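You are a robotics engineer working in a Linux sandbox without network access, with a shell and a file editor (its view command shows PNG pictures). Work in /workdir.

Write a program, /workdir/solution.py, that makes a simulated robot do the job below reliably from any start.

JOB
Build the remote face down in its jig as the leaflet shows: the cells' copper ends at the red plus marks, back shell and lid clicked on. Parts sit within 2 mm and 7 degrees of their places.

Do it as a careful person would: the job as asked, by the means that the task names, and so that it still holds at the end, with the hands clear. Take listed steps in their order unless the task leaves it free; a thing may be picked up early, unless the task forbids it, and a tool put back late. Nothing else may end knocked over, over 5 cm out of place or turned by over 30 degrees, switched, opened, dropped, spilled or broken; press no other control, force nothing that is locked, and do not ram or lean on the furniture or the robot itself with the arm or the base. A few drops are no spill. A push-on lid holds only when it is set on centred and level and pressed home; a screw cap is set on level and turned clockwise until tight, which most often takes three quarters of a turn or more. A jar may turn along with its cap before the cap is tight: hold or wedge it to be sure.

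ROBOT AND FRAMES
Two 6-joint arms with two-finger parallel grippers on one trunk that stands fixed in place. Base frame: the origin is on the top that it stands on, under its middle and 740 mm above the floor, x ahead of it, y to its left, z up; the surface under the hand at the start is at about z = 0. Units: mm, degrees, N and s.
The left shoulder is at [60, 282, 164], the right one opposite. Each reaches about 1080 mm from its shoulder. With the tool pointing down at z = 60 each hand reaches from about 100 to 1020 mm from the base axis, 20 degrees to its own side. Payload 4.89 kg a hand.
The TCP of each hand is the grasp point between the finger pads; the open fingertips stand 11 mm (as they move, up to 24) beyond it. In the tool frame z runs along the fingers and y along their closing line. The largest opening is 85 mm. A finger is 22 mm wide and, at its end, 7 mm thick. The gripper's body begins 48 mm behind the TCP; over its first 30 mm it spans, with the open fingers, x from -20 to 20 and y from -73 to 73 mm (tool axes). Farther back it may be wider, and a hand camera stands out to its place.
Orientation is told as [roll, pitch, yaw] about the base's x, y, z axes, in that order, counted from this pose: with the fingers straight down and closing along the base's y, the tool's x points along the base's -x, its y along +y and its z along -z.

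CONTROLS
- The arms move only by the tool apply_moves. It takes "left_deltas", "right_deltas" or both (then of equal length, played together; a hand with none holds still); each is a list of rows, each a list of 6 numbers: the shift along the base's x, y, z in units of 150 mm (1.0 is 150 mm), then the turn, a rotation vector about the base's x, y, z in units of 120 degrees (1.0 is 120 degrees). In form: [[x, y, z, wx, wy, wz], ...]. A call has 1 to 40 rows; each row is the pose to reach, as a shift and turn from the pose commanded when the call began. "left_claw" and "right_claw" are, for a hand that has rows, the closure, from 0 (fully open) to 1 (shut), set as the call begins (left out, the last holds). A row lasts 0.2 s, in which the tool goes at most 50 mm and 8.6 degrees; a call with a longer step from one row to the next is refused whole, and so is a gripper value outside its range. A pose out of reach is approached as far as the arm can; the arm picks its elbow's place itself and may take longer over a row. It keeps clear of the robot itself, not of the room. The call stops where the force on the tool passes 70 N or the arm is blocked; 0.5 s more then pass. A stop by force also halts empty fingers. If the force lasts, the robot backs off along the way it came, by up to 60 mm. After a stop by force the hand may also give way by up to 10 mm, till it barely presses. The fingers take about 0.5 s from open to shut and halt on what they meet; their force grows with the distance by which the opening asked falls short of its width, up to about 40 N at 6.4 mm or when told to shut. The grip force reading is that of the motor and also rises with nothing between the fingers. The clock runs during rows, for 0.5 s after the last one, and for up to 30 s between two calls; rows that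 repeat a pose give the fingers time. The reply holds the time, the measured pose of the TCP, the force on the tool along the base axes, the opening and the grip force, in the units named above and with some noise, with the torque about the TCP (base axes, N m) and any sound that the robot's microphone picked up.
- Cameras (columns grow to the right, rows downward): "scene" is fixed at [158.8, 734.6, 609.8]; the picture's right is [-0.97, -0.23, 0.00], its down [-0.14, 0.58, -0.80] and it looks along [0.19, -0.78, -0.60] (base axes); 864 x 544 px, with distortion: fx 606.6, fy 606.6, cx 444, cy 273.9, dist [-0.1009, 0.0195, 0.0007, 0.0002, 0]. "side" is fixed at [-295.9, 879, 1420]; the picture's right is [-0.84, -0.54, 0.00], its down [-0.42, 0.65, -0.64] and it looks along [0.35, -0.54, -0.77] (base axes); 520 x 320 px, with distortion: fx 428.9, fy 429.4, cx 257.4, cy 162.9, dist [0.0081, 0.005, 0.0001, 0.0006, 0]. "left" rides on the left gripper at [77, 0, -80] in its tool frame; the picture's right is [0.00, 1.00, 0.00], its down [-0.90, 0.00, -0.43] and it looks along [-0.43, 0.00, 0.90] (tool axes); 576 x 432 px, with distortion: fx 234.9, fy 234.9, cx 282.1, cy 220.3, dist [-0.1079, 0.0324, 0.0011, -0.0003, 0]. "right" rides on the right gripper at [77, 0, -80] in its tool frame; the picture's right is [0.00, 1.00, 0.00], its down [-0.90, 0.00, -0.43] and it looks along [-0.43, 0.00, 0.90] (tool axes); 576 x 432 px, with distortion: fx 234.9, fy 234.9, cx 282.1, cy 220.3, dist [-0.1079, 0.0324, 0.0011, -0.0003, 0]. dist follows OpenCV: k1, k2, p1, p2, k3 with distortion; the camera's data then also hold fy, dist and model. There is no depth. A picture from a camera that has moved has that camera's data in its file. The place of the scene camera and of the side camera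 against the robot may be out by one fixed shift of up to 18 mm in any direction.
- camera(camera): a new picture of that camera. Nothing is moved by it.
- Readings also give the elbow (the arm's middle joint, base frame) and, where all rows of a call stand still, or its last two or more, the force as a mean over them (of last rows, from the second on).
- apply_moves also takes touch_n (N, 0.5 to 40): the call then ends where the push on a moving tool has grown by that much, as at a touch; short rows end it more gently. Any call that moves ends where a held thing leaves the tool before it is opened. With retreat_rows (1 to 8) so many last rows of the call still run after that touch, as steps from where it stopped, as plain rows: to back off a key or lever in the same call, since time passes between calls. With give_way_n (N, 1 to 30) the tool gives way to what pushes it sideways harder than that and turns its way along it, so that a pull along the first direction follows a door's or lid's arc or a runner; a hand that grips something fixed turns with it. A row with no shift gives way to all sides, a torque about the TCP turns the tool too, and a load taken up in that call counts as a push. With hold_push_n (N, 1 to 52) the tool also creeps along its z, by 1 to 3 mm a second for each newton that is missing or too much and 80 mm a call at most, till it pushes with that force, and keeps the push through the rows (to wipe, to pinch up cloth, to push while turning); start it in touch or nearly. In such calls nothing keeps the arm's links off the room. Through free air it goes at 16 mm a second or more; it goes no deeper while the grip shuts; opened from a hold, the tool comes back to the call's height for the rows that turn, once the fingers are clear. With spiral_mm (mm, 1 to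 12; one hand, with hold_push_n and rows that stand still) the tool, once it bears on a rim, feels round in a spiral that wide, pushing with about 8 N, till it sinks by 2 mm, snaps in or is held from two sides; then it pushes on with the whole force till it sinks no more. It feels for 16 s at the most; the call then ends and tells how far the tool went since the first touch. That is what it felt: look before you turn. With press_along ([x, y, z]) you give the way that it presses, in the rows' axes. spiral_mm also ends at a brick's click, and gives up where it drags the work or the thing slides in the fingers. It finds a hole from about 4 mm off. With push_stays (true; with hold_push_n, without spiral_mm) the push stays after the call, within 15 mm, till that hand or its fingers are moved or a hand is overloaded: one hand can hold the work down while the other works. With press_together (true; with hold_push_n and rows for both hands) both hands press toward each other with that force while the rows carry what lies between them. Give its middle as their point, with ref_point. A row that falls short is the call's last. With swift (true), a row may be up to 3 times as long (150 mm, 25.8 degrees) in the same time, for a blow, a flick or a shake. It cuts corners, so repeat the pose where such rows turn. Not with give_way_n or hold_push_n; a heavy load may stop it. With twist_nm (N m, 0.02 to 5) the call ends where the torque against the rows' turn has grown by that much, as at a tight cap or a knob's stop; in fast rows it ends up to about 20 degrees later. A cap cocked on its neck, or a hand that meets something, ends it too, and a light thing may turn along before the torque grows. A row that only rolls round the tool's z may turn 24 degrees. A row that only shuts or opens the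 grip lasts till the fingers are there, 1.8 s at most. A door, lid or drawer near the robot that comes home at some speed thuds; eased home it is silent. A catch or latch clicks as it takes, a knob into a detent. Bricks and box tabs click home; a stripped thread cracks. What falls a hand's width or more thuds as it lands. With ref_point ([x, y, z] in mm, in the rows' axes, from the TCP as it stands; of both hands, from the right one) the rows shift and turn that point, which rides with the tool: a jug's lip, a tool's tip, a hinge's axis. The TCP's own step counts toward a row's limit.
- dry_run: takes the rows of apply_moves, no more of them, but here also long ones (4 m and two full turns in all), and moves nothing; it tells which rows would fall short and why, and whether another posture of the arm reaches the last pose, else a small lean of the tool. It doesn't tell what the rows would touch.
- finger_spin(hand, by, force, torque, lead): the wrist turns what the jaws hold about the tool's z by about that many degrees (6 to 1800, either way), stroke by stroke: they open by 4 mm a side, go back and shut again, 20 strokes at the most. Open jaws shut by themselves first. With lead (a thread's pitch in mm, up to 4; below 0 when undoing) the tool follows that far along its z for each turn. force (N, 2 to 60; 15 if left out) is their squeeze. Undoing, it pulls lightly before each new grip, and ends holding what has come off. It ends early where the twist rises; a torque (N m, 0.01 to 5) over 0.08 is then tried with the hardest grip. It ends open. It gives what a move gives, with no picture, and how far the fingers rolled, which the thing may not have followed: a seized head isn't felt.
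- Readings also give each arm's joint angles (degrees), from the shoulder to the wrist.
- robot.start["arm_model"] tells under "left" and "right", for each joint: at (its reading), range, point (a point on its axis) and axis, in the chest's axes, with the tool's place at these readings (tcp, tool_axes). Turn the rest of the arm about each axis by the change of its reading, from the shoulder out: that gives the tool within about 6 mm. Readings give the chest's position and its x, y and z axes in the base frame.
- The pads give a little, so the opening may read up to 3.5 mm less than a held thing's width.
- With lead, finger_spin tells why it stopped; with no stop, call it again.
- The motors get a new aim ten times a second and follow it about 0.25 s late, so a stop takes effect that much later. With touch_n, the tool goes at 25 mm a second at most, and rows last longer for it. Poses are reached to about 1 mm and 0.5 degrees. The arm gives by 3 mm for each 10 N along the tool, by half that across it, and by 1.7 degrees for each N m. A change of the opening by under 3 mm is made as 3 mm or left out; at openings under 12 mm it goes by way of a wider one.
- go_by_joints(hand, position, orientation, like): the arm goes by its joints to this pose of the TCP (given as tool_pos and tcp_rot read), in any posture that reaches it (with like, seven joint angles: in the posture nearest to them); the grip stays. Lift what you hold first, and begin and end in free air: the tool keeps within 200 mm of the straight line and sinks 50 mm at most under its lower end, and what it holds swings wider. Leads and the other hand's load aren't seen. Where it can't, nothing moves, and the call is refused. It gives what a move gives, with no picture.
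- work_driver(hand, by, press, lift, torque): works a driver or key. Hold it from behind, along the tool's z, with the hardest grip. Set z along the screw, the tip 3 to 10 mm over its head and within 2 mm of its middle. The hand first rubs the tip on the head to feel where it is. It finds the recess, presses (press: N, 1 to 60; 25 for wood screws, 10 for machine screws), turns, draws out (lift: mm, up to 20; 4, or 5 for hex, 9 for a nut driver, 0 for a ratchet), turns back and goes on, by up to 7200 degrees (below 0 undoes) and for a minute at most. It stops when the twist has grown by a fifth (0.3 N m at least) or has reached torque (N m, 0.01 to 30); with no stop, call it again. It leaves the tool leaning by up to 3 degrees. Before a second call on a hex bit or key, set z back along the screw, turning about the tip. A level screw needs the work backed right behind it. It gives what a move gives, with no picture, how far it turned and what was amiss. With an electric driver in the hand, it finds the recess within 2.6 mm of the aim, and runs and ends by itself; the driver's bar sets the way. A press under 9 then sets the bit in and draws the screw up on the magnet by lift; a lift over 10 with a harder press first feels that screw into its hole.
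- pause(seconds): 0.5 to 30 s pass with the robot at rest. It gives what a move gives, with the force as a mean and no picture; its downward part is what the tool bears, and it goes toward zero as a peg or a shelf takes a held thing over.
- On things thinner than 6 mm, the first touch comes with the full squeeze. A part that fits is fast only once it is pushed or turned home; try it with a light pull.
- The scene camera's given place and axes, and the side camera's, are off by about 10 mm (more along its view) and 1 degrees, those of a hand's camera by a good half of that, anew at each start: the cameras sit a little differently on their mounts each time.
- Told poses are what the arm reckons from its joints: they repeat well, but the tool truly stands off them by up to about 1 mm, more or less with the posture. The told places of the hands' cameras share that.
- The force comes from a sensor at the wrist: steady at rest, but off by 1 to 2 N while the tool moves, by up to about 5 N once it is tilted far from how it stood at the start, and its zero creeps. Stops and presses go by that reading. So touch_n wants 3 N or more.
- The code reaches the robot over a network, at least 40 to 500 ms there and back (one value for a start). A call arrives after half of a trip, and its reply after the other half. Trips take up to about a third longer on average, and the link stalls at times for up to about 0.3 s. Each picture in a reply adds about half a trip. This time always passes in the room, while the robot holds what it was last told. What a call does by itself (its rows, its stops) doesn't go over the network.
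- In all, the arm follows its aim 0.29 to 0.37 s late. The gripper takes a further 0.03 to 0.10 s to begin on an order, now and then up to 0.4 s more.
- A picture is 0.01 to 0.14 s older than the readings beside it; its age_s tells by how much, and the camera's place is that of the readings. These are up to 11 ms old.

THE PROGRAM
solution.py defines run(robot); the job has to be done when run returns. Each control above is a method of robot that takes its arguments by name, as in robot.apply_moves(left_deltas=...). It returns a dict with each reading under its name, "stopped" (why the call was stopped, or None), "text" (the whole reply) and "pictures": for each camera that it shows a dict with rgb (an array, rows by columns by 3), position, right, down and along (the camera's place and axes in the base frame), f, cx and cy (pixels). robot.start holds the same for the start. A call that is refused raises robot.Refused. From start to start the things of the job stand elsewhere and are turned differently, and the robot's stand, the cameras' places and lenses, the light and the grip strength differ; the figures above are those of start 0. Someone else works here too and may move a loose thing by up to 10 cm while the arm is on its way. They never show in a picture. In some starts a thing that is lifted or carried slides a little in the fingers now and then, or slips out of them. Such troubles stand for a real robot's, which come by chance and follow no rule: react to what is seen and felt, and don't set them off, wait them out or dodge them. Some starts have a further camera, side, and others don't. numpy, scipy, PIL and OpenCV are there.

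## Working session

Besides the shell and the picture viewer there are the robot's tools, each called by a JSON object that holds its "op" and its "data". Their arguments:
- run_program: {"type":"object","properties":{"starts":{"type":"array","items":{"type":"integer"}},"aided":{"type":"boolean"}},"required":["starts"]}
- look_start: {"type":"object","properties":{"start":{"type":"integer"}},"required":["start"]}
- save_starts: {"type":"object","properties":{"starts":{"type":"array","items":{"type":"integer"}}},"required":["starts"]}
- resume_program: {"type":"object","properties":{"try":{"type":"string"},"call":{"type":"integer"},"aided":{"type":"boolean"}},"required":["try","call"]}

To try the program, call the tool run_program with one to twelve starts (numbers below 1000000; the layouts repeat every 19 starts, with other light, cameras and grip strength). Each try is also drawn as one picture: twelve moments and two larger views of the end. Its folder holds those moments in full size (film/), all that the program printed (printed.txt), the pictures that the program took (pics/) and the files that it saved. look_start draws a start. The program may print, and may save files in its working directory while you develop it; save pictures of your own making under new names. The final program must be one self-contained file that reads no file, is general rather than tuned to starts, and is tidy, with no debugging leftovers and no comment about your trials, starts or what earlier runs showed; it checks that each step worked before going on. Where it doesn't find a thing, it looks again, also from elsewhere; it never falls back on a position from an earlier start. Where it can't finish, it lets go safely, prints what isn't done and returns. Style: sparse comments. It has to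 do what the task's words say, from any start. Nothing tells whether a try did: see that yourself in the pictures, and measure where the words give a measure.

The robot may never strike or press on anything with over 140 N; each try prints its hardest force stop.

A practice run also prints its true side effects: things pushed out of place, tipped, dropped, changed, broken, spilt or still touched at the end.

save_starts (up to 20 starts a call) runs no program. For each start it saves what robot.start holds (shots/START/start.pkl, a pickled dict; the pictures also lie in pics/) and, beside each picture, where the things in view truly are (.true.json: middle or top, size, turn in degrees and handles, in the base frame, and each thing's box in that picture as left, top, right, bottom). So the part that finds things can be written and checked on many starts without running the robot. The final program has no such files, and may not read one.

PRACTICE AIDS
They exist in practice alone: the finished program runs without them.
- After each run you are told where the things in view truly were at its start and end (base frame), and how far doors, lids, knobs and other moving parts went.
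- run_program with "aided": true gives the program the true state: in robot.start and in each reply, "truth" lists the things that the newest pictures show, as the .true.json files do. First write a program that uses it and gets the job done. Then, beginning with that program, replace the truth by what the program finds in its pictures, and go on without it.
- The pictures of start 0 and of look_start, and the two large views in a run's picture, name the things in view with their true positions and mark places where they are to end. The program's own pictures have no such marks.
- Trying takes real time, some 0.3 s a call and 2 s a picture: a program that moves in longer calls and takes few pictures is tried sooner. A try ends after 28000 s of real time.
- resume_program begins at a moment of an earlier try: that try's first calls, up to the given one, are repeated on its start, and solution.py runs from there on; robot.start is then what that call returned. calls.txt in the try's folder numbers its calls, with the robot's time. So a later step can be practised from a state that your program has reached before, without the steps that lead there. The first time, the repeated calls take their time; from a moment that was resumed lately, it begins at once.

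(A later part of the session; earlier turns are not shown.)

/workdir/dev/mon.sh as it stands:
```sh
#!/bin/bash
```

```bash
cd /workdir; sed -n 1,350p src/p5_task.py
```

```text
# ---------------------------------------------------------------- the job

def note(*words):
    pass


PUT, HAND_OVER, TURN_OVER, DRAG = 'put', 'hand over', 'turn over', 'drag'


class Grip:
    """A tool pose in a part's frame, the part's width there, and how far under it the jaws are told to shut."""

    def __init__(self, tips, width, squeeze, cost, use):
        self.tool = backed(tips, tip_reach(width))
        self.width, self.squeeze, self.cost, self.use = width, squeeze, cost, use
        self.on_table = use in (HAND_OVER, TURN_OVER)

    def squared(self, held):
        """A part's pose in the tool's frame once the jaws have centred it and turned it their way."""
        return twist(untwist(held @ self.tool) * [1, 0, 1, 0, 1, 0]) @ inv(self.tool)


def top_grips(tips, width, squeeze=7.0, sidestep=0.0, cost=0.0, use=PUT):
    """Upright grips and, for places that the arm can't reach upright, leaning ones."""
    grips = []
    for flip, lean in itertools.product((0, 180), (0, 15, -15, 26, -26, 36)):
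        rise = abs(np.tan(np.radians(lean))) * (PAD_HALF - sidestep)
        leaning = tips @ pose(yaw=flip) @ tool_at(sidestep * np.sign(lean), 0, rise, 0, lean)
        grips.append(Grip(leaning, width, squeeze, cost + 40 * abs(lean), use))
    return grips


def pokes(step, T):
    """Ways to set the shut fingertips on top of a part, however it lies."""
    x, y, _ = apply(T, [step.press_x or step.model.middle[0], 0, step.model.middle[2]])
    top = apply(T, step.model.corners)[:, 2].max()
    return [grip for yaw in (0, 45, 90, 135) for grip in top_grips(inv(T) @ pose(x, y, top, yaw), 0.0, sidestep=8, use=DRAG)]


def end_grips(model):
    """Grips on the ends of a thin part that lies flat; they leave its upper half free."""
    return [Grip(pose(-up * model.high[0], 0, 4.5 - PAD_HALF, pitch=90 * up) @ tool_at(0, 0, 0, 90 + 90 * up),
                 2 * model.high[1], 4.0, 0, HAND_OVER) for up in (1, -1)]


def turning_grips(model):
    """Grips on an end of a part that lies upside down; the more they lean, the farther it can be turned."""
    grips = []
    for quarter, lean in itertools.product(range(4), (-30, -15, 0)):
        length, width = model.high[quarter % 2], 2 * model.high[1 - quarter % 2]
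        corner = pose(z=model.high[2]) @ UPSIDE_DOWN @ pose(yaw=90 * quarter) @ tool_at(-0.75 * length, 0, lean / 30, 0, lean)
        grips.append(Grip(corner @ pose(-PAD_HALF), width, 5.0, 30 * (30 + lean + width - 2 * model.high[:2].min()), TURN_OVER))
    return grips


class Step:
    """A part's seat in the jig and its grips.

    Counted from the seat, the part meets its guides at the height `entry` and is within them under `inside`.
    With a lead it comes down that far beside its seat, to pass the window.
    """

    def __init__(self, model, seat, grips, entry, inside, press_x=0.0, lead=0.0, clicks=False):
        self.model, self.seat, self.grips = model, seat, grips
        self.entry, self.inside, self.press_x, self.lead, self.clicks = entry, inside, press_x, lead, clicks


CELL_GRIPS = top_grips(pose(z=-2.3), 10.5, sidestep=8)
STEPS = [
    Step(DISPLAY, pose(45, 0, 11), top_grips(pose(), 34, 4) + top_grips(pose(yaw=90), 36, 4, cost=400), 3.0, 1.0),
    Step(BUTTON, pose(9, 0, 11),
         top_grips(pose(-4, 0, -0.6), 28, 4) + top_grips(pose(0, 0, -0.6, 90), 13, 4, cost=700), 4.0, 2.0, -4),
    Step(MAT, pose(-31.2, 0, 11), top_grips(pose(z=-1), 38, 4) + top_grips(pose(0, 0, -1, 90), 50, 4, cost=400), 3.0, 1.0),
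    Step(WINDOW, pose(74, 0, 11), top_grips(pose(0, 0, 6, 90), 4.6) + end_grips(WINDOW), 5.0, 3.0),
    Step(BOARD, pose(-1, 0, 16.1),
         [grip for yaw in (0, 45, 90, 135) for grip in top_grips(pose(3, 0, 3.2, yaw), 12, cost=3 * yaw)], 3.9, 1.2, 3),
    Step(BACK, pose(0, 0, 16), top_grips(pose(5, 0, 5), 50.4), 6.5, 2.3, 5, lead=1.8, clicks=True),
    Step(PLATE, pose(-68.05, 0, 21), top_grips(pose(0, 0, 4.8, 90), 3) + end_grips(PLATE), 5.7, 2.6),
    Step(CELL, pose(-44, 9.5, 26.25), CELL_GRIPS, 9.5, 7.5),
    Step(CELL, pose(-44, -9.5, 26.25, 180), CELL_GRIPS, 9.5, 7.5),
    Step(LID, pose(-46.4, 0, 24.3),
         top_grips(pose(z=3), 50.2) + top_grips(pose(0, 0, 5.5, 90), 60, cost=900), 4.0, 2.6, clicks=True),
]
NUDGES = [(0, 0), (0.8, 0), (-0.8, 0), (0, 0.8), (0, -0.8)]
PLUS_MARK = [(8 + x, y, -5.2) for x, y in 1.5 * compass(4)]
ATTEMPTS, PATIENCE = 20, 800.0
SUNK, SEATED = -1.7, 1.3
OPEN_TABLE = np.array([405.0, 0, 0])
DRAG_LENGTH = 45.0
TURNING_LEAN = 80.0
WRIST_SAG = 1.3

# Where the camera is held over the bench, on the hand's own side: x, y, height and yaw.
OVERVIEWS = [(320, 260, 350, 0), (320, 120, 330, 0), (320, 200, 300, -60)]
SWEEP = [(330, y, 230, -90) for y in (0, 150, 300, 440)] + [(330, 400, 350, -90)]
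CLOSE_SWEEP = [(x, y, 190, yaw) for x, yaw in ((230, -45), (370, -125), (530, -90)) for y in range(-40, 600, 125)]


class Job:
    def __init__(self, robot):
        self.link = Link(robot)
        self.room = Room([self.link.base(name) for name in ('left', 'right')], self.things)
        self.left, self.right = (Hand(self.link, self.room, name) for name in ('left', 'right'))
        self.left.other, self.right.other = self.right, self.left
        self.hand = None
        self.jig = {}
        self.places = {}
        self.stands = []
        self.disturbed = False
        self.misses = []
        self.setbacks = []
        self.placed = []

    def use(self, hand):
        if hand is not self.hand:
            hand.other.travel(hand.other.rest, FULL_OPENING)
            self.hand = hand

    def look(self, tag):
        return self.hand.look()

    def work(self):
        """The jig and the parts in it, each with its pose in the jig."""
        return [(JIG, pose())] + [(step.model, step.seat) for step in self.placed]

    def screens(self):
        return [(model, self.jig[self.hand] @ at) for model, at in self.work()]

    def things(self):
        """What a carried part has to pass over, as boxes with their frames."""
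        waiting = [step.model.footprint(self.places[step]) for step in STEPS[len(self.placed) + 1:] if step in self.places]
        return [(model.boxes, T) for model, T in self.screens()] + waiting

    # ---- getting to know the bench

    def survey(self):
        for hand in (self.left, self.right):
            hand.move(shifted(hand.tool, z=max(0.0, 340 - hand.tool[2, 3])), 40)
            hand.move(tool_at(380, 250 * hand.side, 340), 40)
        views = []
        for hand in (self.right, self.left):
            self.use(hand)
            self.calibrate()
            views += self.sweep(SWEEP)
        self.room.leaflet, self.room.leaflet_boxes = find_leaflet(views), LEAFLET.boxes
        note('room', self.room.leaflet, self.room.left, self.room.right, self.room.front)
        for step in sorted(STEPS, key=lambda step: (step.model in (WINDOW, PLATE), -np.prod(step.model.high - step.model.low))):
            self.spot(step, views)
        self.stands = [(np.array([[-70, 70, -70, 70, 0, STANDS_Z]]), pose(*T[:2, 3])) for T in self.places.values() if T[2, 3] > 10]

    def sweep(self, lookouts):
        hand, views = self.hand, []
        for x, y, height, yaw in lookouts:
            goal = hand.looking_at(np.array([x, y * hand.side, 0]), height, yaw * hand.side)
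            route = hand.route(goal, opening=FULL_OPENING)
            if hand.reaches(FULL_OPENING, route):
                hand.follow(route, FULL_OPENING)
                views.append(self.look('low'))
                if height > 300:
                    self.room.widen(views[-1])
        return views

    def calibrate(self):
        """Finds the jig, and from three views of it how the camera sits on the hand."""
        hand = self.hand
        for lookout in OVERVIEWS:
            score, jig = max(map(find_jig, self.sweep([lookout])), key=first, default=(0, None))
            note('overview', score, jig)
            if score < RECOGNISED:
                continue
            views = []
            for yaw, lean, distance in ((0, CAMERA_LEAN, 175), (70 * hand.side, 0, 165), (-70 * hand.side, 0, 165)):
                hand.travel(hand.looking_at(jig[:3, 3] * [1, 1, 0], distance, yaw, lean))
                views.append(self.look('calib'))
            scores, poses = zip(*map(find_jig, views))
            note('close', np.array(scores), *poses)
            if min(scores) > RECOGNISED and max(turn_between(T, poses[0]) for T in poses) < 10:
                self.jig[hand], quality = fit_mount(hand, views, poses)
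                note('calib', hand.name, self.jig[hand], quality, untwist(inv(NOMINAL_MOUNT) @ hand.mount))
                if quality > 0.4:
                    return
                hand.mount = NOMINAL_MOUNT
        raise Stuck('the jig was not found')

    # ---- finding a part

    def doubts(self, step):
        mistakable = {JIG: 0.2, step.model: 2.0}
        return ([(model, T, mistakable.get(model, 0.02)) for model, T in self.screens()]
                + [(other.model, T, 2.0 if other.model is step.model else 0.8) for other, T in self.places.items() if other is not step]
                + [(step.model, T, 0.25) for T in self.misses])

    def spot(self, step, views):
        """Looks for the part in these views and notes its place."""
        score, T, view = recognise(step.model, views, self.doubts(step))
        note('spot', step.model.name, score, T)
        if score > RECOGNISED - 0.1:
            others = [other for other in views if other is not view and other.shows(step.model, T)]
            self.places[step] = settle_on(step.model, T, [view] + others[:2])[1]
            note('at', self.places[step], len(others))
        return step in self.places

    def find(self, step, near=None):
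        """Looks round the place where the part was, and then all over the bench."""
        if near is not None:
            x, y = near[:2, 3]
            if y * self.hand.side < -150:
                self.use(self.hand.other)
            x, y = np.clip(x, 300, 400), min(y * self.hand.side, 480)
            if self.spot(step, self.sweep([(x, y - 100, 230, -90), (x, y, 230, -90)])):
                return
        for lookouts in (SWEEP, CLOSE_SWEEP):
            for hand in (self.hand, self.hand.other):
                self.use(hand)
                if self.spot(step, self.sweep(lookouts)):
                    return
        self.misses = []
        raise Lost('it is nowhere to be seen')

    def locate(self, step, views):
        """Updates the part's place from close views; returns those views that show it there."""
        model, before = step.model, self.places.pop(step)
        score, T, _ = recognise(model, views[-1:], self.doubts(step), [before])
        note('seen', score, T)
        if score < RECOGNISED - 0.3:
            self.misses.append(before)
            self.find(step, before)
            return []
        score, T = settle_on(model, T, views[-1:], self.screens())
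        if len(views) > 1:
            pair = [views[-1], max(views[:-1], key=lambda view: norm((view.camera - views[-1].camera)[:3, 3]))]
            joint, U = max(settle_on(model, T, pair, self.screens(), self.disturbed),
                           settle_on(model, before, pair, self.screens()), key=first)
            note('joint', joint, score)
            T, views = (U, views) if joint > max(score - 0.25, RECOGNISED - 0.1) else (T, views[-1:])
        if model.lies_flat(T):
            ways = (T, model.half_turned(T, 'roll'))
            T = min(ways, key=lambda U: turn_between(U, before) + 360 * cramped(U, views[0]))
        self.places[step] = T
        note('part', T, len(views))
        return views

    # ---- taking a part

    def meeting_pose(self, hand):
        return tool_at(375, 20 * hand.side, 90, -90 * hand.side, -45)

    def off_seat(self, step, T):
        """How far the part is from its seat, and by how much it is turned from it."""
        seat = self.jig[self.hand] @ step.seat
        return norm(T[:2, 3] - seat[:2, 3]), min(turn_between(T @ same, seat) for same in step.model.symmetries)

    def failures(self, T):
        """The hands and widths of the grips that have failed on the part at this place."""
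        return [(hand, grip.width) for hand, grip, place in self.setbacks if norm(place[:2, 3] - T[:2, 3]) < 10]

    def options(self, step, T):
        """Yields the ways to take the part or, where that keeps failing, to drag it."""
        failures = self.failures(T)
        widths = [width for _, width in failures]
        distance, turn = self.off_seat(step, T)
        reluctance = -500 if distance < 2.5 and turn < 8 and not failures else 2200 - 900 * np.count_nonzero(widths)
        grips = turning_grips(step.model) if step.model.posture(T) == OVERTURNED else step.grips
        ways = [(grip, T @ same) for grip in grips for same in step.model.symmetries] + [(grip, T) for grip in pokes(step, T)]
        for hand, (grip, U) in itertools.product((self.left, self.right), ways):
            take, seat = U @ grip.tool, self.jig[hand] @ step.seat
            if take[2, 2] > -0.6:
                continue
            put = {PUT: seat @ grip.tool, HAND_OVER: self.meeting_pose(hand)}.get(grip.use, take)
            room = min(hand.clearance(shifted(V, z=z), grip.width + 14, hand.other.rest) for V in (take, put) for z in (0, 40))
            if room > 0 and self.obstruction(inv(self.jig[hand]) @ take, grip.width) < self.slack(step.model, U, grip):
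                cost = (grip.cost + 200 * (hand is not self.hand) + 20 * max(0, 15 - room) + 2 * turn_between(U, seat)
                        + abs(hand.wrist_turn(take)) + abs(hand.wrist_turn(put)) + reluctance * (grip.use == DRAG)
                        + 400 * widths.count(grip.width) + 150 * failures.count((hand, grip.width)))
                yield cost, hand, grip, U, take, put

    def choose(self, step, T):
        """Picks a hand and a grip; returns the grip and the part's pose, renamed if it is alike both ways round."""
        for _, hand, grip, U, take, put in sorted(self.options(step, T), key=first)[:25]:
            self.use(hand)
            opening = grip.width + 16
            if hand.reaches(opening, hand.route(take, opening=opening), hand.route(put, take, opening=grip.width)):
                hand.grip = grip
                note('chose', hand.name, grip.width, grip.cost, grip.use)
                return grip, U
        self.misses = [miss for miss in self.misses if norm((miss - T)[:2, 3]) > 15] + [self.places.pop(step)]
        raise Stuck('no hand reaches it')

    def step_aside(self, take, target):
        """Takes the camera to where it sees the target from another side than it does from the grip."""
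        hand, yaw, narrow = self.hand, split_turn(take)[0], self.hand.grip.width + 16
        places = [tool_at(*take[:3, 3], yaw + turn) for turn in (70, -70, 40, -40)]
        places += [hand.looking_at(target, 150, yaw + turn, lean) for lean in (0, -20) for turn in (70, -70, 40, -40, 120, -120)]
        for U, opening in itertools.product(map(hand.raised, places), (FULL_OPENING, narrow)):
            if hand.clearance(U, opening) > 3 and hand.reaches(opening, hand.route(U, opening=opening), hand.route(take, U, opening=narrow)):
                return hand.travel(U, opening)
        return hand.travel(hand.raised(take), narrow)

    def examine(self, step):
        """Looks at the part from two sides and ends with the open fingers over it."""
        model, views = step.model, []
        if step not in self.places:
            self.find(step)
        for _ in range(7):
            grip, T = self.choose(step, self.places[step])
            hand, take = self.hand, T @ grip.tool
            views = [view for view in views if view.hand is hand]
            if views:
                hand.travel(self.over(model, T, grip), grip.width + 16)
            else:
                self.step_aside(take, apply(T, model.middle))
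            views = self.locate(step, views + [self.look('hover' if views else 'aside')])
            if len(views) > 1:
                U = min((self.places[step] @ same for same in model.symmetries), key=lambda U: turn_between(U, T))
                if norm(U[:3, 3] - T[:3, 3]) < 5 and turn_between(U, T) < 12:
                    return grip, U, views
        raise Stuck('it does not stay in one place')

    @staticmethod
    def headroom(model, T, grip):
        """How far the fingertips are under the part's top when they hold it."""
        tips = apply(T @ grip.tool, [[x, y * grip.width / 2, tip_reach(grip.width)] for x in (-11, 11) for y in (-1, 1)])
        return apply(T, model.corners)[:, 2].max() - tips[:, 2].min()

    def over(self, model, T, grip):
        """The tool pose from which the fingers come down on the part."""
        take = T @ grip.tool
        along_pads = np.array([0, 0, 1]) - take[2, 1] * take[:3, 1]
        height = self.headroom(model, T, grip) + max(9, 36 - apply(T, model.corners)[:, 2].max())
        return shifted(take, *height * along_pads / along_pads[2])

    def slack(self, model, T, grip):
        """By how much the fingers may stop short of a grip and still hold the part."""
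        return 0.33 * self.headroom(model, T, grip) if grip.use != DRAG else np.inf

    def pick(self, model, T, grip):
        hand = self.hand
        if tilt_of(T) < 3 or model is CELL and abs(T[2, 0]) < 0.1:
            T = levelled(T)
        if grip.use == HAND_OVER and abs(T[2, 0]) > 0.97:
            T = at_rest(model, T, pose(z=T[2, 3] + model.middle[2] * T[2, 2], pitch=-90 * np.sign(T[2, 0])), T[:3, 3] + [0, 0, 1e4])
        take = T @ grip.tool
        hand.travel(self.over(model, T, grip), grip.width + 12)
        if hand.feel(shifted(take, z=-2 * grip.on_table), 5, opening=grip.width + 6):
            note('touched on the way down', hand.tool[2, 3] - take[2, 3], self.slack(model, T, grip))
            if hand.tool[2, 3] - take[2, 3] > self.slack(model, T, grip) + grip.on_table:
                raise Stuck('something is in the way of the fingers')
        if not self.close_on(model, T):
```

```bash
cd /workdir; sed -n 351,700p src/p5_task.py
```

```text
            raise Stuck('the fingers did not get it')

    def drag(self, model, T, grip, motion):
        """Moves the part along with a light push of the shut fingertips on its top."""
        hand, top = self.hand, T @ grip.tool
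        hand.travel(self.over(model, T, grip), 0)
        if not hand.feel(shifted(top, z=apply(T, model.middle)[2] - apply(T, model.corners)[:, 2].max() - 3), 4, 2):
            raise Stuck('it is not under the fingers')
        goal = motion @ hand.tool
        goal[2, 3] = hand.tool[2, 3]
        hand.joggle((1.2,), 3, hand.between(hand.tool, goal, 2, 3), touch_n=15)
        note('dragged', untwist(inv(goal) @ hand.tool))
        hand.move(shifted(hand.tool, z=13), 8)

    def drag_clear(self, step, T, grip, views):
        """Drags a part that can't be gripped where it lies toward the open table."""
        inward = OPEN_TABLE - T[:3, 3]

        def merit(way):
            return (sum(bareness(step.model, T, view, way) for view in views) + 0.03 * way @ inward / max(norm(inward), 100)
                    - (self.hand.clearance(shifted(T @ grip.tool, *DRAG_LENGTH * way), 0) < 3))
        motion = pose(*DRAG_LENGTH * max(np.c_[compass(16), np.zeros(16)], key=merit))
        note('drag', motion)
        self.drag(step.model, T, grip, motion)
        self.places[step] = self.landing(step.model, motion @ T)

    def landing(self, model, T):
        """Where a part that is let go at T is to be expected."""
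        U = model.grounded(T)
        points = np.vstack([model.corners, model.edges[:, :3]])
        return shifted(U, z=self.lift_over_work(apply(inv(self.jig[self.hand]) @ U, points)))

    def bare_spots(self):
        """Places on the open table, the freest first."""
        taken = np.array([T[:3, 3] for _, T in self.things() + self.stands])
        spots = [OPEN_TABLE + [x, y, 0] for x in (0, 30) for y in range(-90, 91, 30)]
        return sorted(spots, key=lambda spot: 0.5 * spot[0] - norm(taken - spot).min())

    def set_down(self, hand):
        """Puts what the hand holds on bare table; returns the part's pose."""
        model, held = hand.load
        tool = tool_at(0, 0, 0, split_turn(hand.tool)[0]) if hand.grip.on_table else hand.tool
        goal = shifted(tool, *self.bare_spots()[0] - apply(tool @ held, model.middle))
        hand.travel(hand.raised(goal))
        hand.feel(shifted(goal, z=-4), 5)
        T = hand.tool @ held
        hand.release()
        return T

    def turning_poses(self):
        """Poses with the tool nearly level and as low as it can be, the best first."""
        hand, poses = self.hand, []
        for (rank, spot), yaw in itertools.product(enumerate(self.bare_spots()), range(-180, 180, 15)):
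            T = tool_at(*spot, yaw, TURNING_LEAN)
            points = hand.underside(T)
            T = shifted(T, z=2 + max(-points[:, 2].min(), lift_over(points, self.things() + self.stands, 5)))
            room = min(hand.clearance(T), hand.clearance(hand.raised(T)))
            if room > 0:
                poses.append((T[2, 3] + 0.5 * rank + 0.3 * max(0, 20 - room), T))
        return [T for _, T in sorted(poses, key=first)]

    def turn_over(self, step):
        """Swings the held part up past the vertical and lets it tip onto its right side."""
        hand, (model, held) = self.hand, self.hand.load
        for T in self.turning_poses()[:12]:
            route = hand.route(shifted(T, z=12))
            if hand.reaches(FULL_OPENING, route, [T]):
                hand.follow(route)
                hand.feel(T, 8)
                note('turning', T @ DOWN, hand.tool @ held)
                hand.play([hand.tool] * 5, hand.grip.width + 12)
                hand.load = None
                self.places[step] = model.grounded(pose(*apply(T @ held, model.middle), yaw_of(T @ pose(pitch=70) @ held)))
                return hand.move(shifted(hand.tool, z=40), 10)
        self.places[step] = self.set_down(hand)
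        raise Stuck('there is no room to turn it over')

    def close_on(self, model, T):
        """Shuts the fingers on the part; tells whether they have it."""
        hand, grip = self.hand, self.hand.grip
        hand.open_to(max(0.0, grip.width - grip.squeeze))
        note('grip', untwist(inv(T @ grip.tool) @ hand.tool), hand.opening, hand.read('finger_force'), hand.read('ft_force'))
        hand.load = (model, grip.squared(inv(hand.tool) @ T)) if hand.holding else None
        return hand.holding

    def watch_load(self, view):
        """Notes how the part has slid in the fingers; of the plate too little shows for that."""
        model, held = self.hand.load
        if not self.hand.holding:
            raise Stuck('it slipped out of the fingers')
        if model is not PLATE:
            self.hand.load = model, track(model, held, view)
        note('held', untwist(self.hand.load[1] @ inv(held)), self.hand.opening)

    def hand_over(self, step):
        """The other hand takes the part by its top."""
        giver, taker, model = self.hand, self.hand.other, step.model
        giver.travel(self.meeting_pose(giver))
        self.watch_load(self.look('offered'))
        giver_tool = self.jig[taker] @ inv(self.jig[giver]) @ giver.tool
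        T = giver_tool @ giver.load[1] @ pose(z=-WRIST_SAG)
        grip = max((g for g in step.grips if not g.cost and g.use == PUT), key=lambda g: -(T @ g.tool)[0, 0])
        self.hand, views = taker, []
        taker.travel(backed(T @ grip.tool, 110), grip.width + 16)
        for distance, roll in ((40, 45), (16, 0)):
            taker.move(backed(T @ grip.tool, distance) @ pose(yaw=roll * taker.side))
            views.append(self.look('taking'))
        T, _ = fit_edges(model, T, views, [1.5, 1.5, 0.01, 2, 2, 2], [(finger_model(giver.opening), giver_tool)], T)
        note('offered', untwist(inv(giver_tool @ giver.load[1]) @ T), _)
        taker.grip = grip
        for depth in (0.0, 2.3):
            taker.move(backed(T @ grip.tool, 9), opening=grip.width + 12)
            taker.feel(backed(T @ grip.tool, -0.7 - depth), 5, opening=grip.width + 6)
            if self.close_on(model, T @ pose(z=-depth)):
                break
        else:
            raise Stuck('the other hand did not get it')
        giver.open_to(giver.opening + 8)
        giver.load = None
        taker.move(backed(taker.tool, 40), 8)
        giver.move(backed(giver.tool, 80))
        giver.travel(giver.rest, FULL_OPENING)
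        self.watch_load(self.look('lifted'))

    # ---- putting it in

    def see_jig(self, view):
        hand = self.hand
        model, at = next((item for item in self.work() if item[0] is BACK), (JIG, pose()))
        screens = [screen for screen in self.screens() if screen[0] is not model] + [(hand.load[0], hand.tool @ hand.load[1])]
        T, _ = fit_edges(model, self.jig[hand] @ at, [view], [0.7, 0.7, 0.3, 0.1, 0.1, 0.3], screens)
        note('jig', untwist(inv(self.jig[hand]) @ T @ inv(at)), _)
        return T @ inv(at)

    def read_mark(self, step):
        """Turns a cell's seat so that its copper end comes to the plus mark."""
        view = self.look('marks')

        def redness(seat):
            return view.sample(view.likeness('red', 0.7), self.jig[self.hand] @ seat, PLUS_MARK).mean()
        note('marks', redness(step.seat), redness(CELL.half_turned(step.seat, 'yaw')))
        step.seat = max((step.seat, CELL.half_turned(step.seat, 'yaw')), key=redness)

    def lift_over_work(self, points):
        """How far the points, told in the jig's frame, have to be raised to clear the work."""
        return lift_over(points, [(model.boxes, at) for model, at in self.work()])

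    def obstruction(self, tool, width):
        """The same for the fingers at a tool pose."""
        if norm(tool[:2, 3]) > 170:
            return 0.0
        soles = [(x, side * (width / 2 + y), tip_reach(width) - rise) for side in (1, -1)
                 for half, thick, rise in ((PAD_HALF, PAD_THICK, 0), (8, 13.5, 4.5))
                 for x in np.linspace(-half, half, 12) for y in np.arange(0.5, thick + 2, 1.0)]
        return self.lift_over_work(apply(tool, soles))

    def put(self, step):
        """Lowers the part into its guides and lets go; one that won't go in is set down to be taken afresh."""
        hand = self.hand

        def tool(jig, height, x=0.0, y=0.0):
            return jig @ shifted(step.seat, x, y, height) @ inv(hand.load[1])

        def caught():
            note('down', let_go, untwist(inv(jig @ step.seat) @ hand.tool @ hand.load[1]), hand.read('ft_force'))
            return (inv(jig @ step.seat) @ hand.tool @ hand.load[1])[2, 3] > max(let_go + 1.1, step.inside)
        for x, y in NUDGES:
            hand.travel(tool(self.jig[hand], max(step.entry, self.obstruction(tool(pose(), 0), hand.grip.width)) + 7))
            view = self.look('over')
            self.watch_load(view)
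            jig = self.see_jig(view)
            let_go = self.obstruction(tool(pose(), 0), hand.grip.width)
            hand.move(tool(jig, max(step.entry, let_go) + 2.5, x + step.lead, y))
            if step.lead and not hand.feel(tool(jig, step.entry - 1.7, x + step.lead, y), 5, 1.5):
                hand.feel(tool(jig, step.entry - 1.7, x, y), 5, 1.5)
            hand.feel(tool(jig, let_go - 0.7 * (let_go == 0), x, y), 7, 1.5)
            if caught():
                hand.joggle((1.0, 1.8), 3.5)
            if not caught():
                self.places[step] = jig @ step.seat
                return hand.release()
        self.places[step] = self.set_down(hand)
        raise Stuck('it does not go in')

    def fingertips(self, step, T, height):
        """The pose of the shut fingers over the part's top."""
        return tool_at(*apply(T, [step.press_x, 0, step.model.high[2]]) + [0, 0, tip_reach(0) + height], split_turn(self.hand.tool)[0])

    def press(self, step, force):
        """Presses on the part; tells how far it then stands proud of its seat."""
        hand, seat = self.hand, self.jig[self.hand] @ step.seat
        hand.move(self.fingertips(step, seat, 7), opening=0)
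        touched = hand.feel(self.fingertips(step, seat, -2 - 0.4 * force), force, 2)
        note('press', force, touched, hand.tool[2, 3] - self.fingertips(step, seat, 0)[2, 3], hand.read('ft_force'))
        return hand.tool[2, 3] - self.fingertips(step, seat, 0)[2, 3] if touched else -np.inf

    def clicked(self, step):
        return step.clicks and self.link.clicks > 0

    def finish(self, step):
        """Presses the part home, and checks by touch, sound and sight that it sits as it should."""
        hand, seat = self.hand, self.jig[self.hand] @ step.seat
        hand.move(self.fingertips(step, seat, 13))
        height = self.press(step, 8)
        if height >= SEATED and not step.clicks:
            height = self.press(step, 8)
        if step.clicks and -2 < height < 3:
            for force in (25, 40):
                if not self.clicked(step):
                    height = self.press(step, force)
            if not self.clicked(step):
                hand.play([hand.tool] * 25, hold_push_n=50)
                note('held push', hand.tool[2, 3] - self.fingertips(step, seat, 0)[2, 3], hand.read('ft_force'))
                hand.play([shifted(hand.tool, z=15)] * 2)
        hand.move(self.fingertips(step, seat, 13))
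        hand.move(hand.raised(hand.tool), opening=FULL_OPENING)
        _, quality = fit_edges(step.model, seat, [self.look('pressed')], [1, 1, 0.5, 1, 1, 2], self.screens())
        note('pressed', untwist(inv(seat) @ _), quality)
        if self.clicked(step) or SUNK < height < (0.8 if step.clicks else SEATED) and quality > 0.22:
            return
        if step.model is PLATE and height > SUNK and hand.grip.use == PUT:
            self.pick(PLATE, shifted(seat, z=1.4), hand.grip)
            self.places[step] = self.set_down(hand)
        elif step.model is PLATE:
            del self.places[step]
        raise Stuck('it does not sit in its place')

    def left_in_bay(self, step):
        """Tells whether the plate has left the fingers over its seat; there it shows too little and has to be felt for."""
        return (step.model is PLATE and step in self.places and not self.hand.load
                and all(self.off_seat(step, T)[0] < 20 for T in (self.places[step], self.hand.tool)))

    def back_off(self, step):
        """Brings the hands clear after a mishap."""
        hand = self.hand
        if hand.other.load:
            self.hand = hand.other
            hand.load = None
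            hand.open_to(hand.opening + 6)
            hand.move(backed(hand.tool, 60), 8)
            hand.travel(hand.rest, FULL_OPENING)
            hand = self.hand
        if hand.load and (self.clicked(step) or not hand.holding):
            self.places[step] = self.landing(step.model, hand.tool @ hand.load[1])
            hand.load = None
        if not hand.load:
            hand.open_to(min(FULL_OPENING, hand.opening + 4))
        hand.play(hand.between(hand.tool, hand.raised(hand.tool), 8))

    def attempt(self, step):
        """One go at a step; tells whether the part is in."""
        model = step.model
        if self.left_in_bay(step):
            self.finish(step)
            return True
        if not self.hand.load:
            grip, T, views = self.examine(step)
            if grip.use == DRAG:
                return self.shove(step, T, grip, views)
            if grip.use == HAND_OVER and cramped(T, views[0]):
                raise Stuck('something is in the way of the fingers')
            self.pick(model, T, grip)
            self.hand.move(self.hand.raised(self.hand.tool), 8)
            self.watch_load(self.look('lifted'))
        if self.hand.grip.use == TURN_OVER:
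            self.turn_over(step)
            return False
        if self.hand.grip.use == HAND_OVER:
            self.hand_over(step)
        self.put(step)
        self.finish(step)
        return True

    def shove(self, step, T, grip, views):
        """Drags the part onto its seat if that is near, or else into the open; tells whether it is in."""
        distance, turn = self.off_seat(step, T)
        if distance > 25 or turn > 45 or len(self.failures(T)) > 3:
            self.drag_clear(step, T, grip, views)
            self.setbacks.append((self.hand, grip, T))
            return False
        seat = self.jig[self.hand] @ step.seat
        U = min((T @ same for same in step.model.symmetries), key=lambda U: turn_between(U, seat))
        self.drag(step.model, T, grip, levelled(seat) @ inv(levelled(U)))
        self.places[step] = seat
        self.finish(step)
        return True

    def assemble(self, step):
        self.misses, self.setbacks, self.link.clicks = [], [], 0
        reason, began = None, self.link.readings['time']
        for attempt in range(ATTEMPTS):
            self.disturbed = attempt > 0
            try:
                if reason:
                    self.back_off(step)
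                if self.clicked(step) or self.attempt(step):
                    return
            except MISHAPS as trouble:
                note('TROUBLE', trouble)
                self.look('trouble')
                if step in self.places and self.hand.grip:
                    self.setbacks.append((self.hand, self.hand.grip, self.places[step]))
                reason, before = trouble, reason
                if isinstance(reason, Lost) and isinstance(before, Lost) or self.link.readings['time'] > began + PATIENCE:
                    break
        raise Stuck(f'{step.model.name}: {reason}')

    def build(self):
        for step in STEPS[len(self.placed):]:
            note('==', step.model.name)
            if step.model is CELL:
                self.read_mark(step)
            self.assemble(step)
            self.placed.append(step)
            self.places.pop(step, None)

    def withdraw(self):
        """Sets down what a hand still holds and takes the hands away."""
        for hand in (self.left, self.right):
            if hand.load:
                with contextlib.suppress(Stuck):
                    self.set_down(hand)
            else:
                hand.open_to(min(FULL_OPENING, hand.opening + 4))
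        for hand in (self.left, self.right):
            hand.travel(hand.rest)

    def run(self):
        try:
            self.survey()
            self.build()
        except MISHAPS as trouble:
            note('GAVE UP', trouble)
            print(f'Not done ({trouble}):', ', '.join(step.model.name for step in STEPS[len(self.placed):]))
        try:
            self.withdraw()
        except Stuck as trouble:
            print(f'The hands could not be taken away: {trouble}')


def run(robot):
    Job(robot).run()
```

```bash
cd /workdir; cat dev/mon.sh; cat dev/aid.py | head -120; sed -n 95,200p runs/040_start5713/calls.txt | awk '{printf "%s:%s:%s ", $1,$2,substr($4,1,3)}'
```

```text
#!/bin/bash


# ======== DEV ========
import pickle, traceback, time, warnings
warnings.simplefilter('ignore')
np.set_printoptions(precision=2, suppress=True, linewidth=170)
LOG = open('log.txt', 'a', buffering=1)
def fmt(w):
    if isinstance(w, np.ndarray) and w.shape == (4, 4):
        e = Rotation.from_matrix(w[:3, :3]).as_euler('xyz', degrees=True)
        return f'<{w[0,3]:.1f} {w[1,3]:.1f} {w[2,3]:.1f} r{e[0]:.1f} p{e[1]:.1f} y{e[2]:.1f}>'
    if isinstance(w, (float, np.floating)): return f'{w:.2f}'
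    return str(w)
T0 = time.time(); JOB = [None]
def note(*w):
    print(f'[{NOW[0]}]', *map(fmt, w), *([f'(wall {time.time() - T0:.0f}s, robot {JOB[0].link.readings["time"]:.0f}s)'] if w[0] == '==' else []), file=LOG)
    if w[0] == '==': JOB[0].dump()
    if w[0] in ('TROUBLE', 'GAVE UP') and not isinstance(w[1], Stuck): traceback.print_exc(file=LOG); print('BUG', w[1])
NOW = [0]; TIMES = open('times.txt', 'a', buffering=1)
_call = Link.call
def call(self, control, **a):
    t = time.time(); t0 = self.readings['time']
    try: r = _call(self, control, **a)
    finally: NOW[0] += 1
    print(NOW[0], control, 'touch_n' in a, round(self.readings['time'] - t0, 1), round(time.time() - t, 1), file=TIMES)
    if r.get('stopped') and 'as much as was asked' not in r['stopped']: note('STOP', r['stopped'][:150])
    for k in r:
        if not k.startswith("stops so far") and k not in self.robot.start and k not in ('stopped', 'text', 'pictures', 'truth') and control == 'apply_moves' and not any(w in k for w in ('allow a turn', 'mean force', 'stopped in')): note('KEY', k, r[k])
    for l in r.get('text', '').splitlines():
        if l.split(':')[0] not in r and not l.startswith('stopped') and control == 'apply_moves' or 'click' in l or 'thud' in l: note('TEXT', l[:300])
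    if control == 'dry_run' and 'every row' not in r['text']: note('DRY', r['text'][:200])
    return r
Link.call = call
_view = View.__init__
def view_init(s, picture, hand): _view(s, picture, hand); s.picture = picture
View.__init__ = view_init
TRUE = {'display': 'display', 'key mat': 'key mat', 'power button': 'orange power button', 'red window': 'red window', 'circuit board': 'circuit board',
        'back shell': 'back shell', 'contact plate': 'contact plate', 'cell': 'small black cell', 'battery lid': 'battery lid'}
class Logged(Job):
    def __init__(s, robot):
        super().__init__(robot); s.shots = []; s.states = []; JOB[0] = s
    def state(s):
        return dict(call=NOW[0], placed=len(s.placed), hand=s.hand and s.hand.name, mounts={h.name: h.mount.tolist() for h in (s.left, s.right)}, jig={h.name: T.tolist() for h, T in s.jig.items()},
                    room=[float(s.room.left), float(s.room.right), float(s.room.front), s.room.leaflet.tolist()], places={STEPS.index(k): T.tolist() for k, T in s.places.items()})
    def dump(s):
        s.states.append(s.state())
        pickle.dump(s.states, open('states.pkl', 'wb'))
    def look(s, tag):
        v = s.hand.look(); tr = s.link.readings.get('truth', [])
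        s.shots.append(dict(picture=v.picture, name=s.hand.name, tool=v.tool, opening=v.opening, tag=tag, truth=tr, call=NOW[0], step=len(s.placed),
                            load=s.hand.load and s.hand.load[1], places={STEPS.index(k): T for k, T in s.places.items()}))
        if tag not in ('low', 'calib', 'marks', 'over', 'lifted') and len(s.placed) < 10 and tr:
            m = STEPS[len(s.placed)].model; c = [t for t in tr if t['name'] == TRUE[m.name]]
            t = min(c, key=lambda t: norm(np.array(t['centre']) - v.tool[:3, 3])) if c else None
            note('  true', tag, *((t['centre'], t['yaw'], t['tilt']) if t else ()))
        return v
def run(robot):
    job = Logged(robot)
    try:
        if 'RESUME' in globals():
            R = RESUME; NOW[0] = R['call']
            for h in (job.left, job.right): h.mount = np.array(R['mounts'][h.name]); job.jig[h] = np.array(R['jig'][h.name])
            job.hand = getattr(job, R['hand']); job.placed = STEPS[:R['placed']]
            job.room.left, job.room.right, job.room.front = R['room'][:3]; job.room.leaflet = np.array(R['room'][3]); job.room.leaflet_boxes = LEAFLET.boxes
            job.places = {STEPS[k]: np.array(T) for k, T in R['places'].items()}
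            globals().get('experiment', lambda j: j.build())(job)
        else: globals().get('experiment', lambda j: j.run())(job)
        note('==', 'end')
    except Exception: traceback.print_exc(file=LOG); print('CRASH')
    pickle.dump(dict(shots=job.shots, mounts={h.name: h.mount for h in (job.left, job.right)}, jig={h.name: T for h, T in job.jig.items()}, state=job.state()), open('shots.pkl', 'wb'))
95:168.2:app 96:169.7:app 97:171.3:app 98:172.4:app 99:173.6:app 100:175.6:app 101:176.8:app 102:178.1:app 103:178.2:cam 104:179.3:dry 105:179.5:dry 106:182.3:app 107:182.4:cam 108:184.3:dry 109:187.3:app 110:187.4:cam 111:190.1:app 112:192.2:app 113:193.6:app 114:195.1:app 115:195.2:cam 116:198.9:app 117:199.0:cam 118:200.4:app 119:201.8:app 120:203.3:app 121:205.0:app 122:206.2:app 123:207.3:app 124:209.3:app 125:210.5:app 126:211.8:app 127:212.0:cam 128:212.9:dry 129:213.3:dry 130:216.7:app 131:216.8:cam 132:218.5:dry 133:221.5:app 134:221.6:cam 135:224.1:app 136:227.0:app 137:228.4:app 138:230.3:app 139:230.4:cam 140:234.9:app 141:235.0:cam 142:236.4:app 143:238.6:app 144:239.7:app 145:241.3:app 146:242.4:app 147:243.6:app 148:245.6:app 149:246.8:app 150:247.9:app 151:248.0:cam 152:249.3:dry 153:249.6:dry 154:254.8:app 155:254.9:cam 156:257.0:dry 157:259.9:app 158:260.1:cam 159:263.7:app 160:265.9:app 161:268.0:app 162:269.6:app 163:269.7:cam 164:274.3:app 165:274.4:cam 166:275.9:app 167:277.6:app 168:283.2:app 169:284.3:app 170:284.4:cam 171:285.9:app 172:287.4:app 173:293.0:app 174:294.2:app 175:294.3:cam 176:295.7:app 177:297.2:app 178:302.7:app 179:303.9:app 180:304.0:cam 181:305.4:app 182:307.1:app 183:312.6:app 184:313.8:app 185:313.9:cam 186:315.4:app 187:316.9:app 188:322.5:app 189:323.8:app 190:324.9:app 191:325.0:cam 192:326.4:app 193:327.9:app 194:333.5:app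 195:334.6:app 196:334.7:cam 197:336.2:app 198:337.6:app 199:343.2:app 200:344.3:app 
```

```bash
cd /workdir; cat > dev/mt.py <<'E'
import sys,cv2,numpy as np,glob
run=sys.argv[1]; out=sys.argv[2]; ns=sys.argv[3:]
ims=[]
for n in ns:
    f=glob.glob(f'runs/{run}/pics/{int(n):03d}_*.png')[0]
    im=cv2.imread(f); im=cv2.resize(im,(576,432))
    cv2.putText(im,f.split('/')[-1],(5,18),0,0.6,(0,255,255),2); ims.append(im)
while len(ims)%3: ims.append(np.zeros_like(ims[0]))
cv2.imwrite(out,np.vstack([np.hstack(ims[i:i+3]) for i in range(0,len(ims),3)]))
E
python dev/mt.py 040_start5713 tmp/a.png 150 154 158 164 166 177 181 185 190
```

```text
(no output)
```

View /workdir/tmp/a.png

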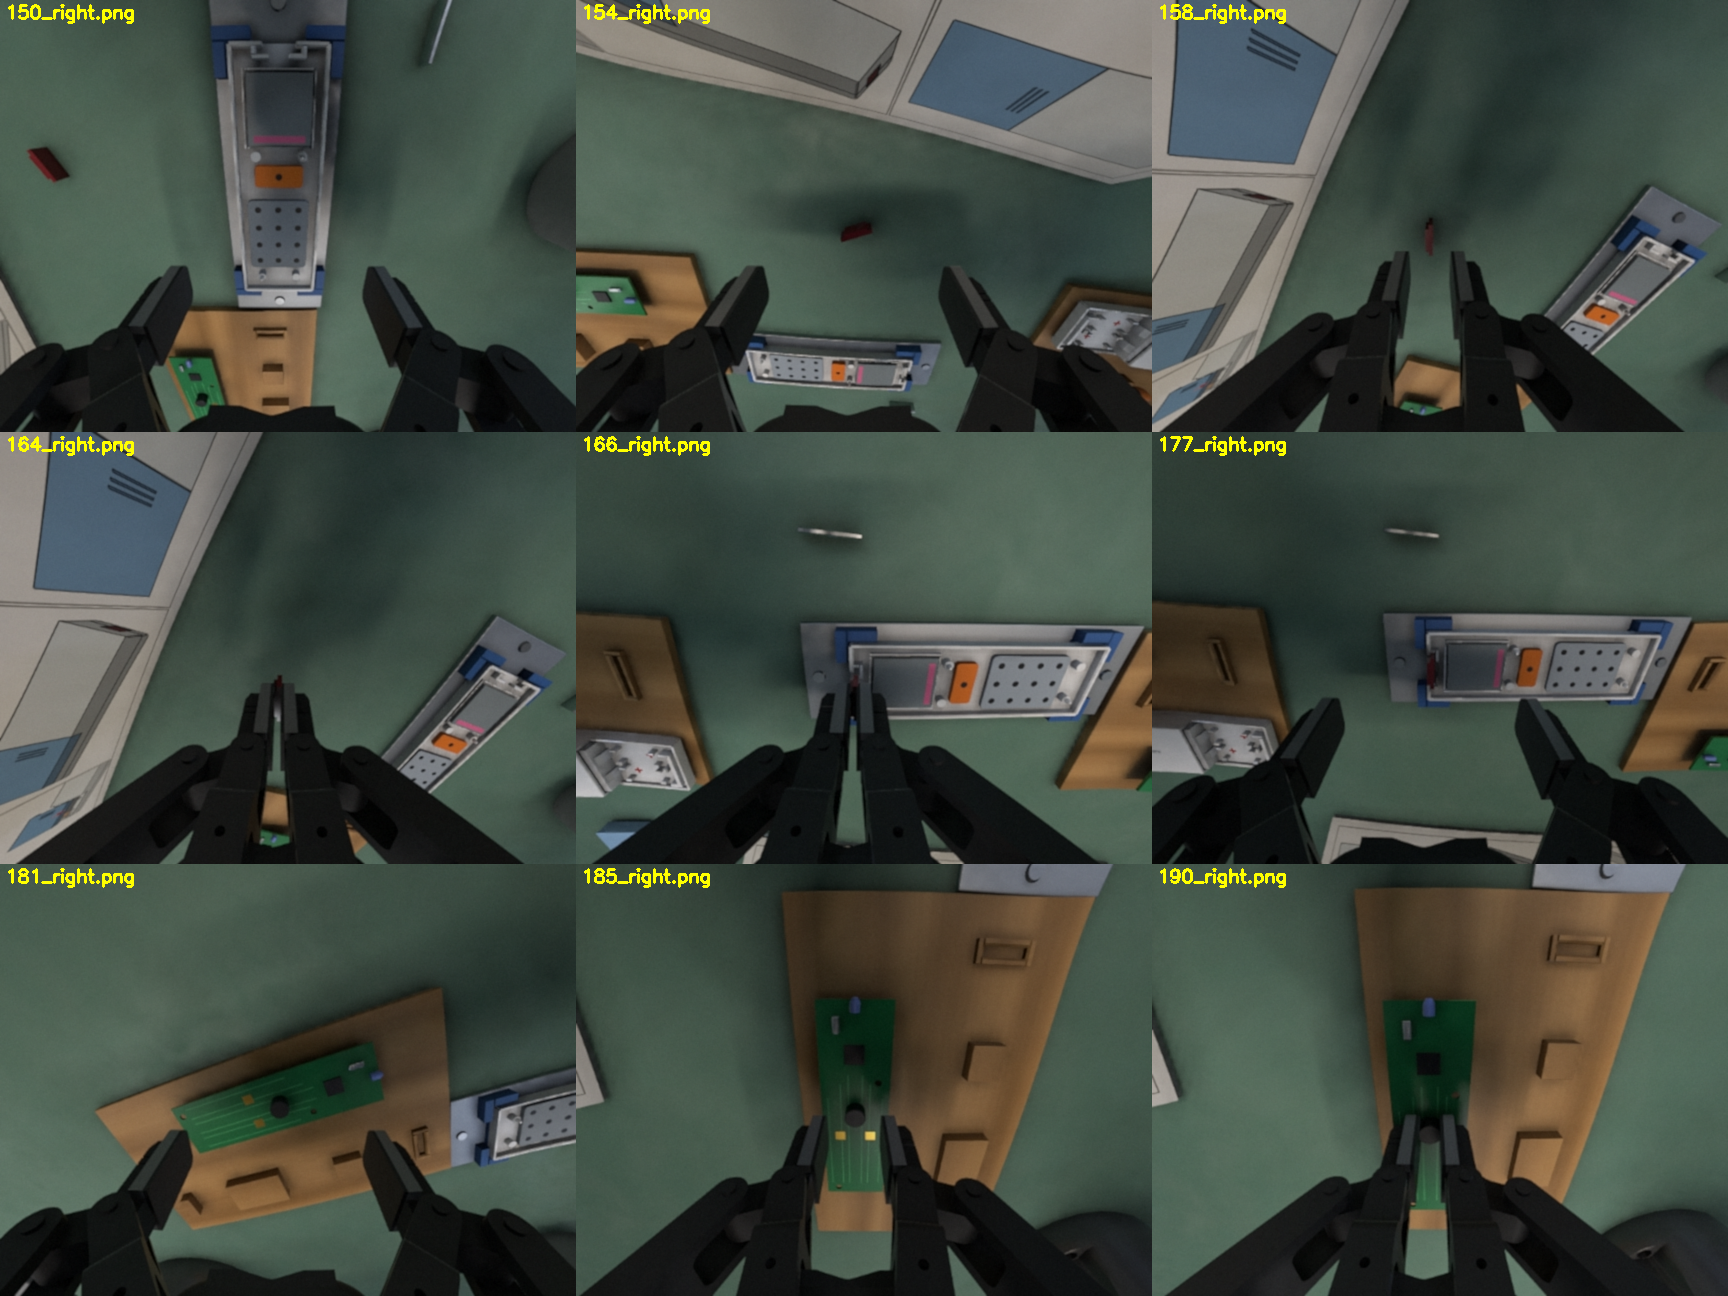

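```bash
cd /workdir; python - <<'E'
import cv2,numpy as np
R='runs/040_start5713/pics/'
def crop(n,x0,y0,w,h,s):
    im=cv2.imread(R+f'{n:03d}_right.png')[y0:y0+h,x0:x0+w]
    im=cv2.resize(im,None,fx=s,fy=s,interpolation=cv2.INTER_CUBIC)
    im=np.clip(im.astype(float)*1.5,0,255).astype(np.uint8)
    cv2.putText(im,str(n),(5,18),0,0.6,(0,255,255),2); return im
a=crop(177,230,170,120,120,5); b=crop(166,230,170,120,120,5)
c=crop(193,190,60,200,200,3); d=crop(198,190,60,200,200,3); e=crop(204,190,60,200,200,3); f=crop(627,190,60,200,200,3)
cv2.imwrite('tmp/a.png',np.vstack([np.hstack([b,a,c]),np.hstack([d,e,f])]))
E
python dev/mt.py 040_start5713 tmp/b.png 193 198 204 209 215 221
```

```text
(no output)
```

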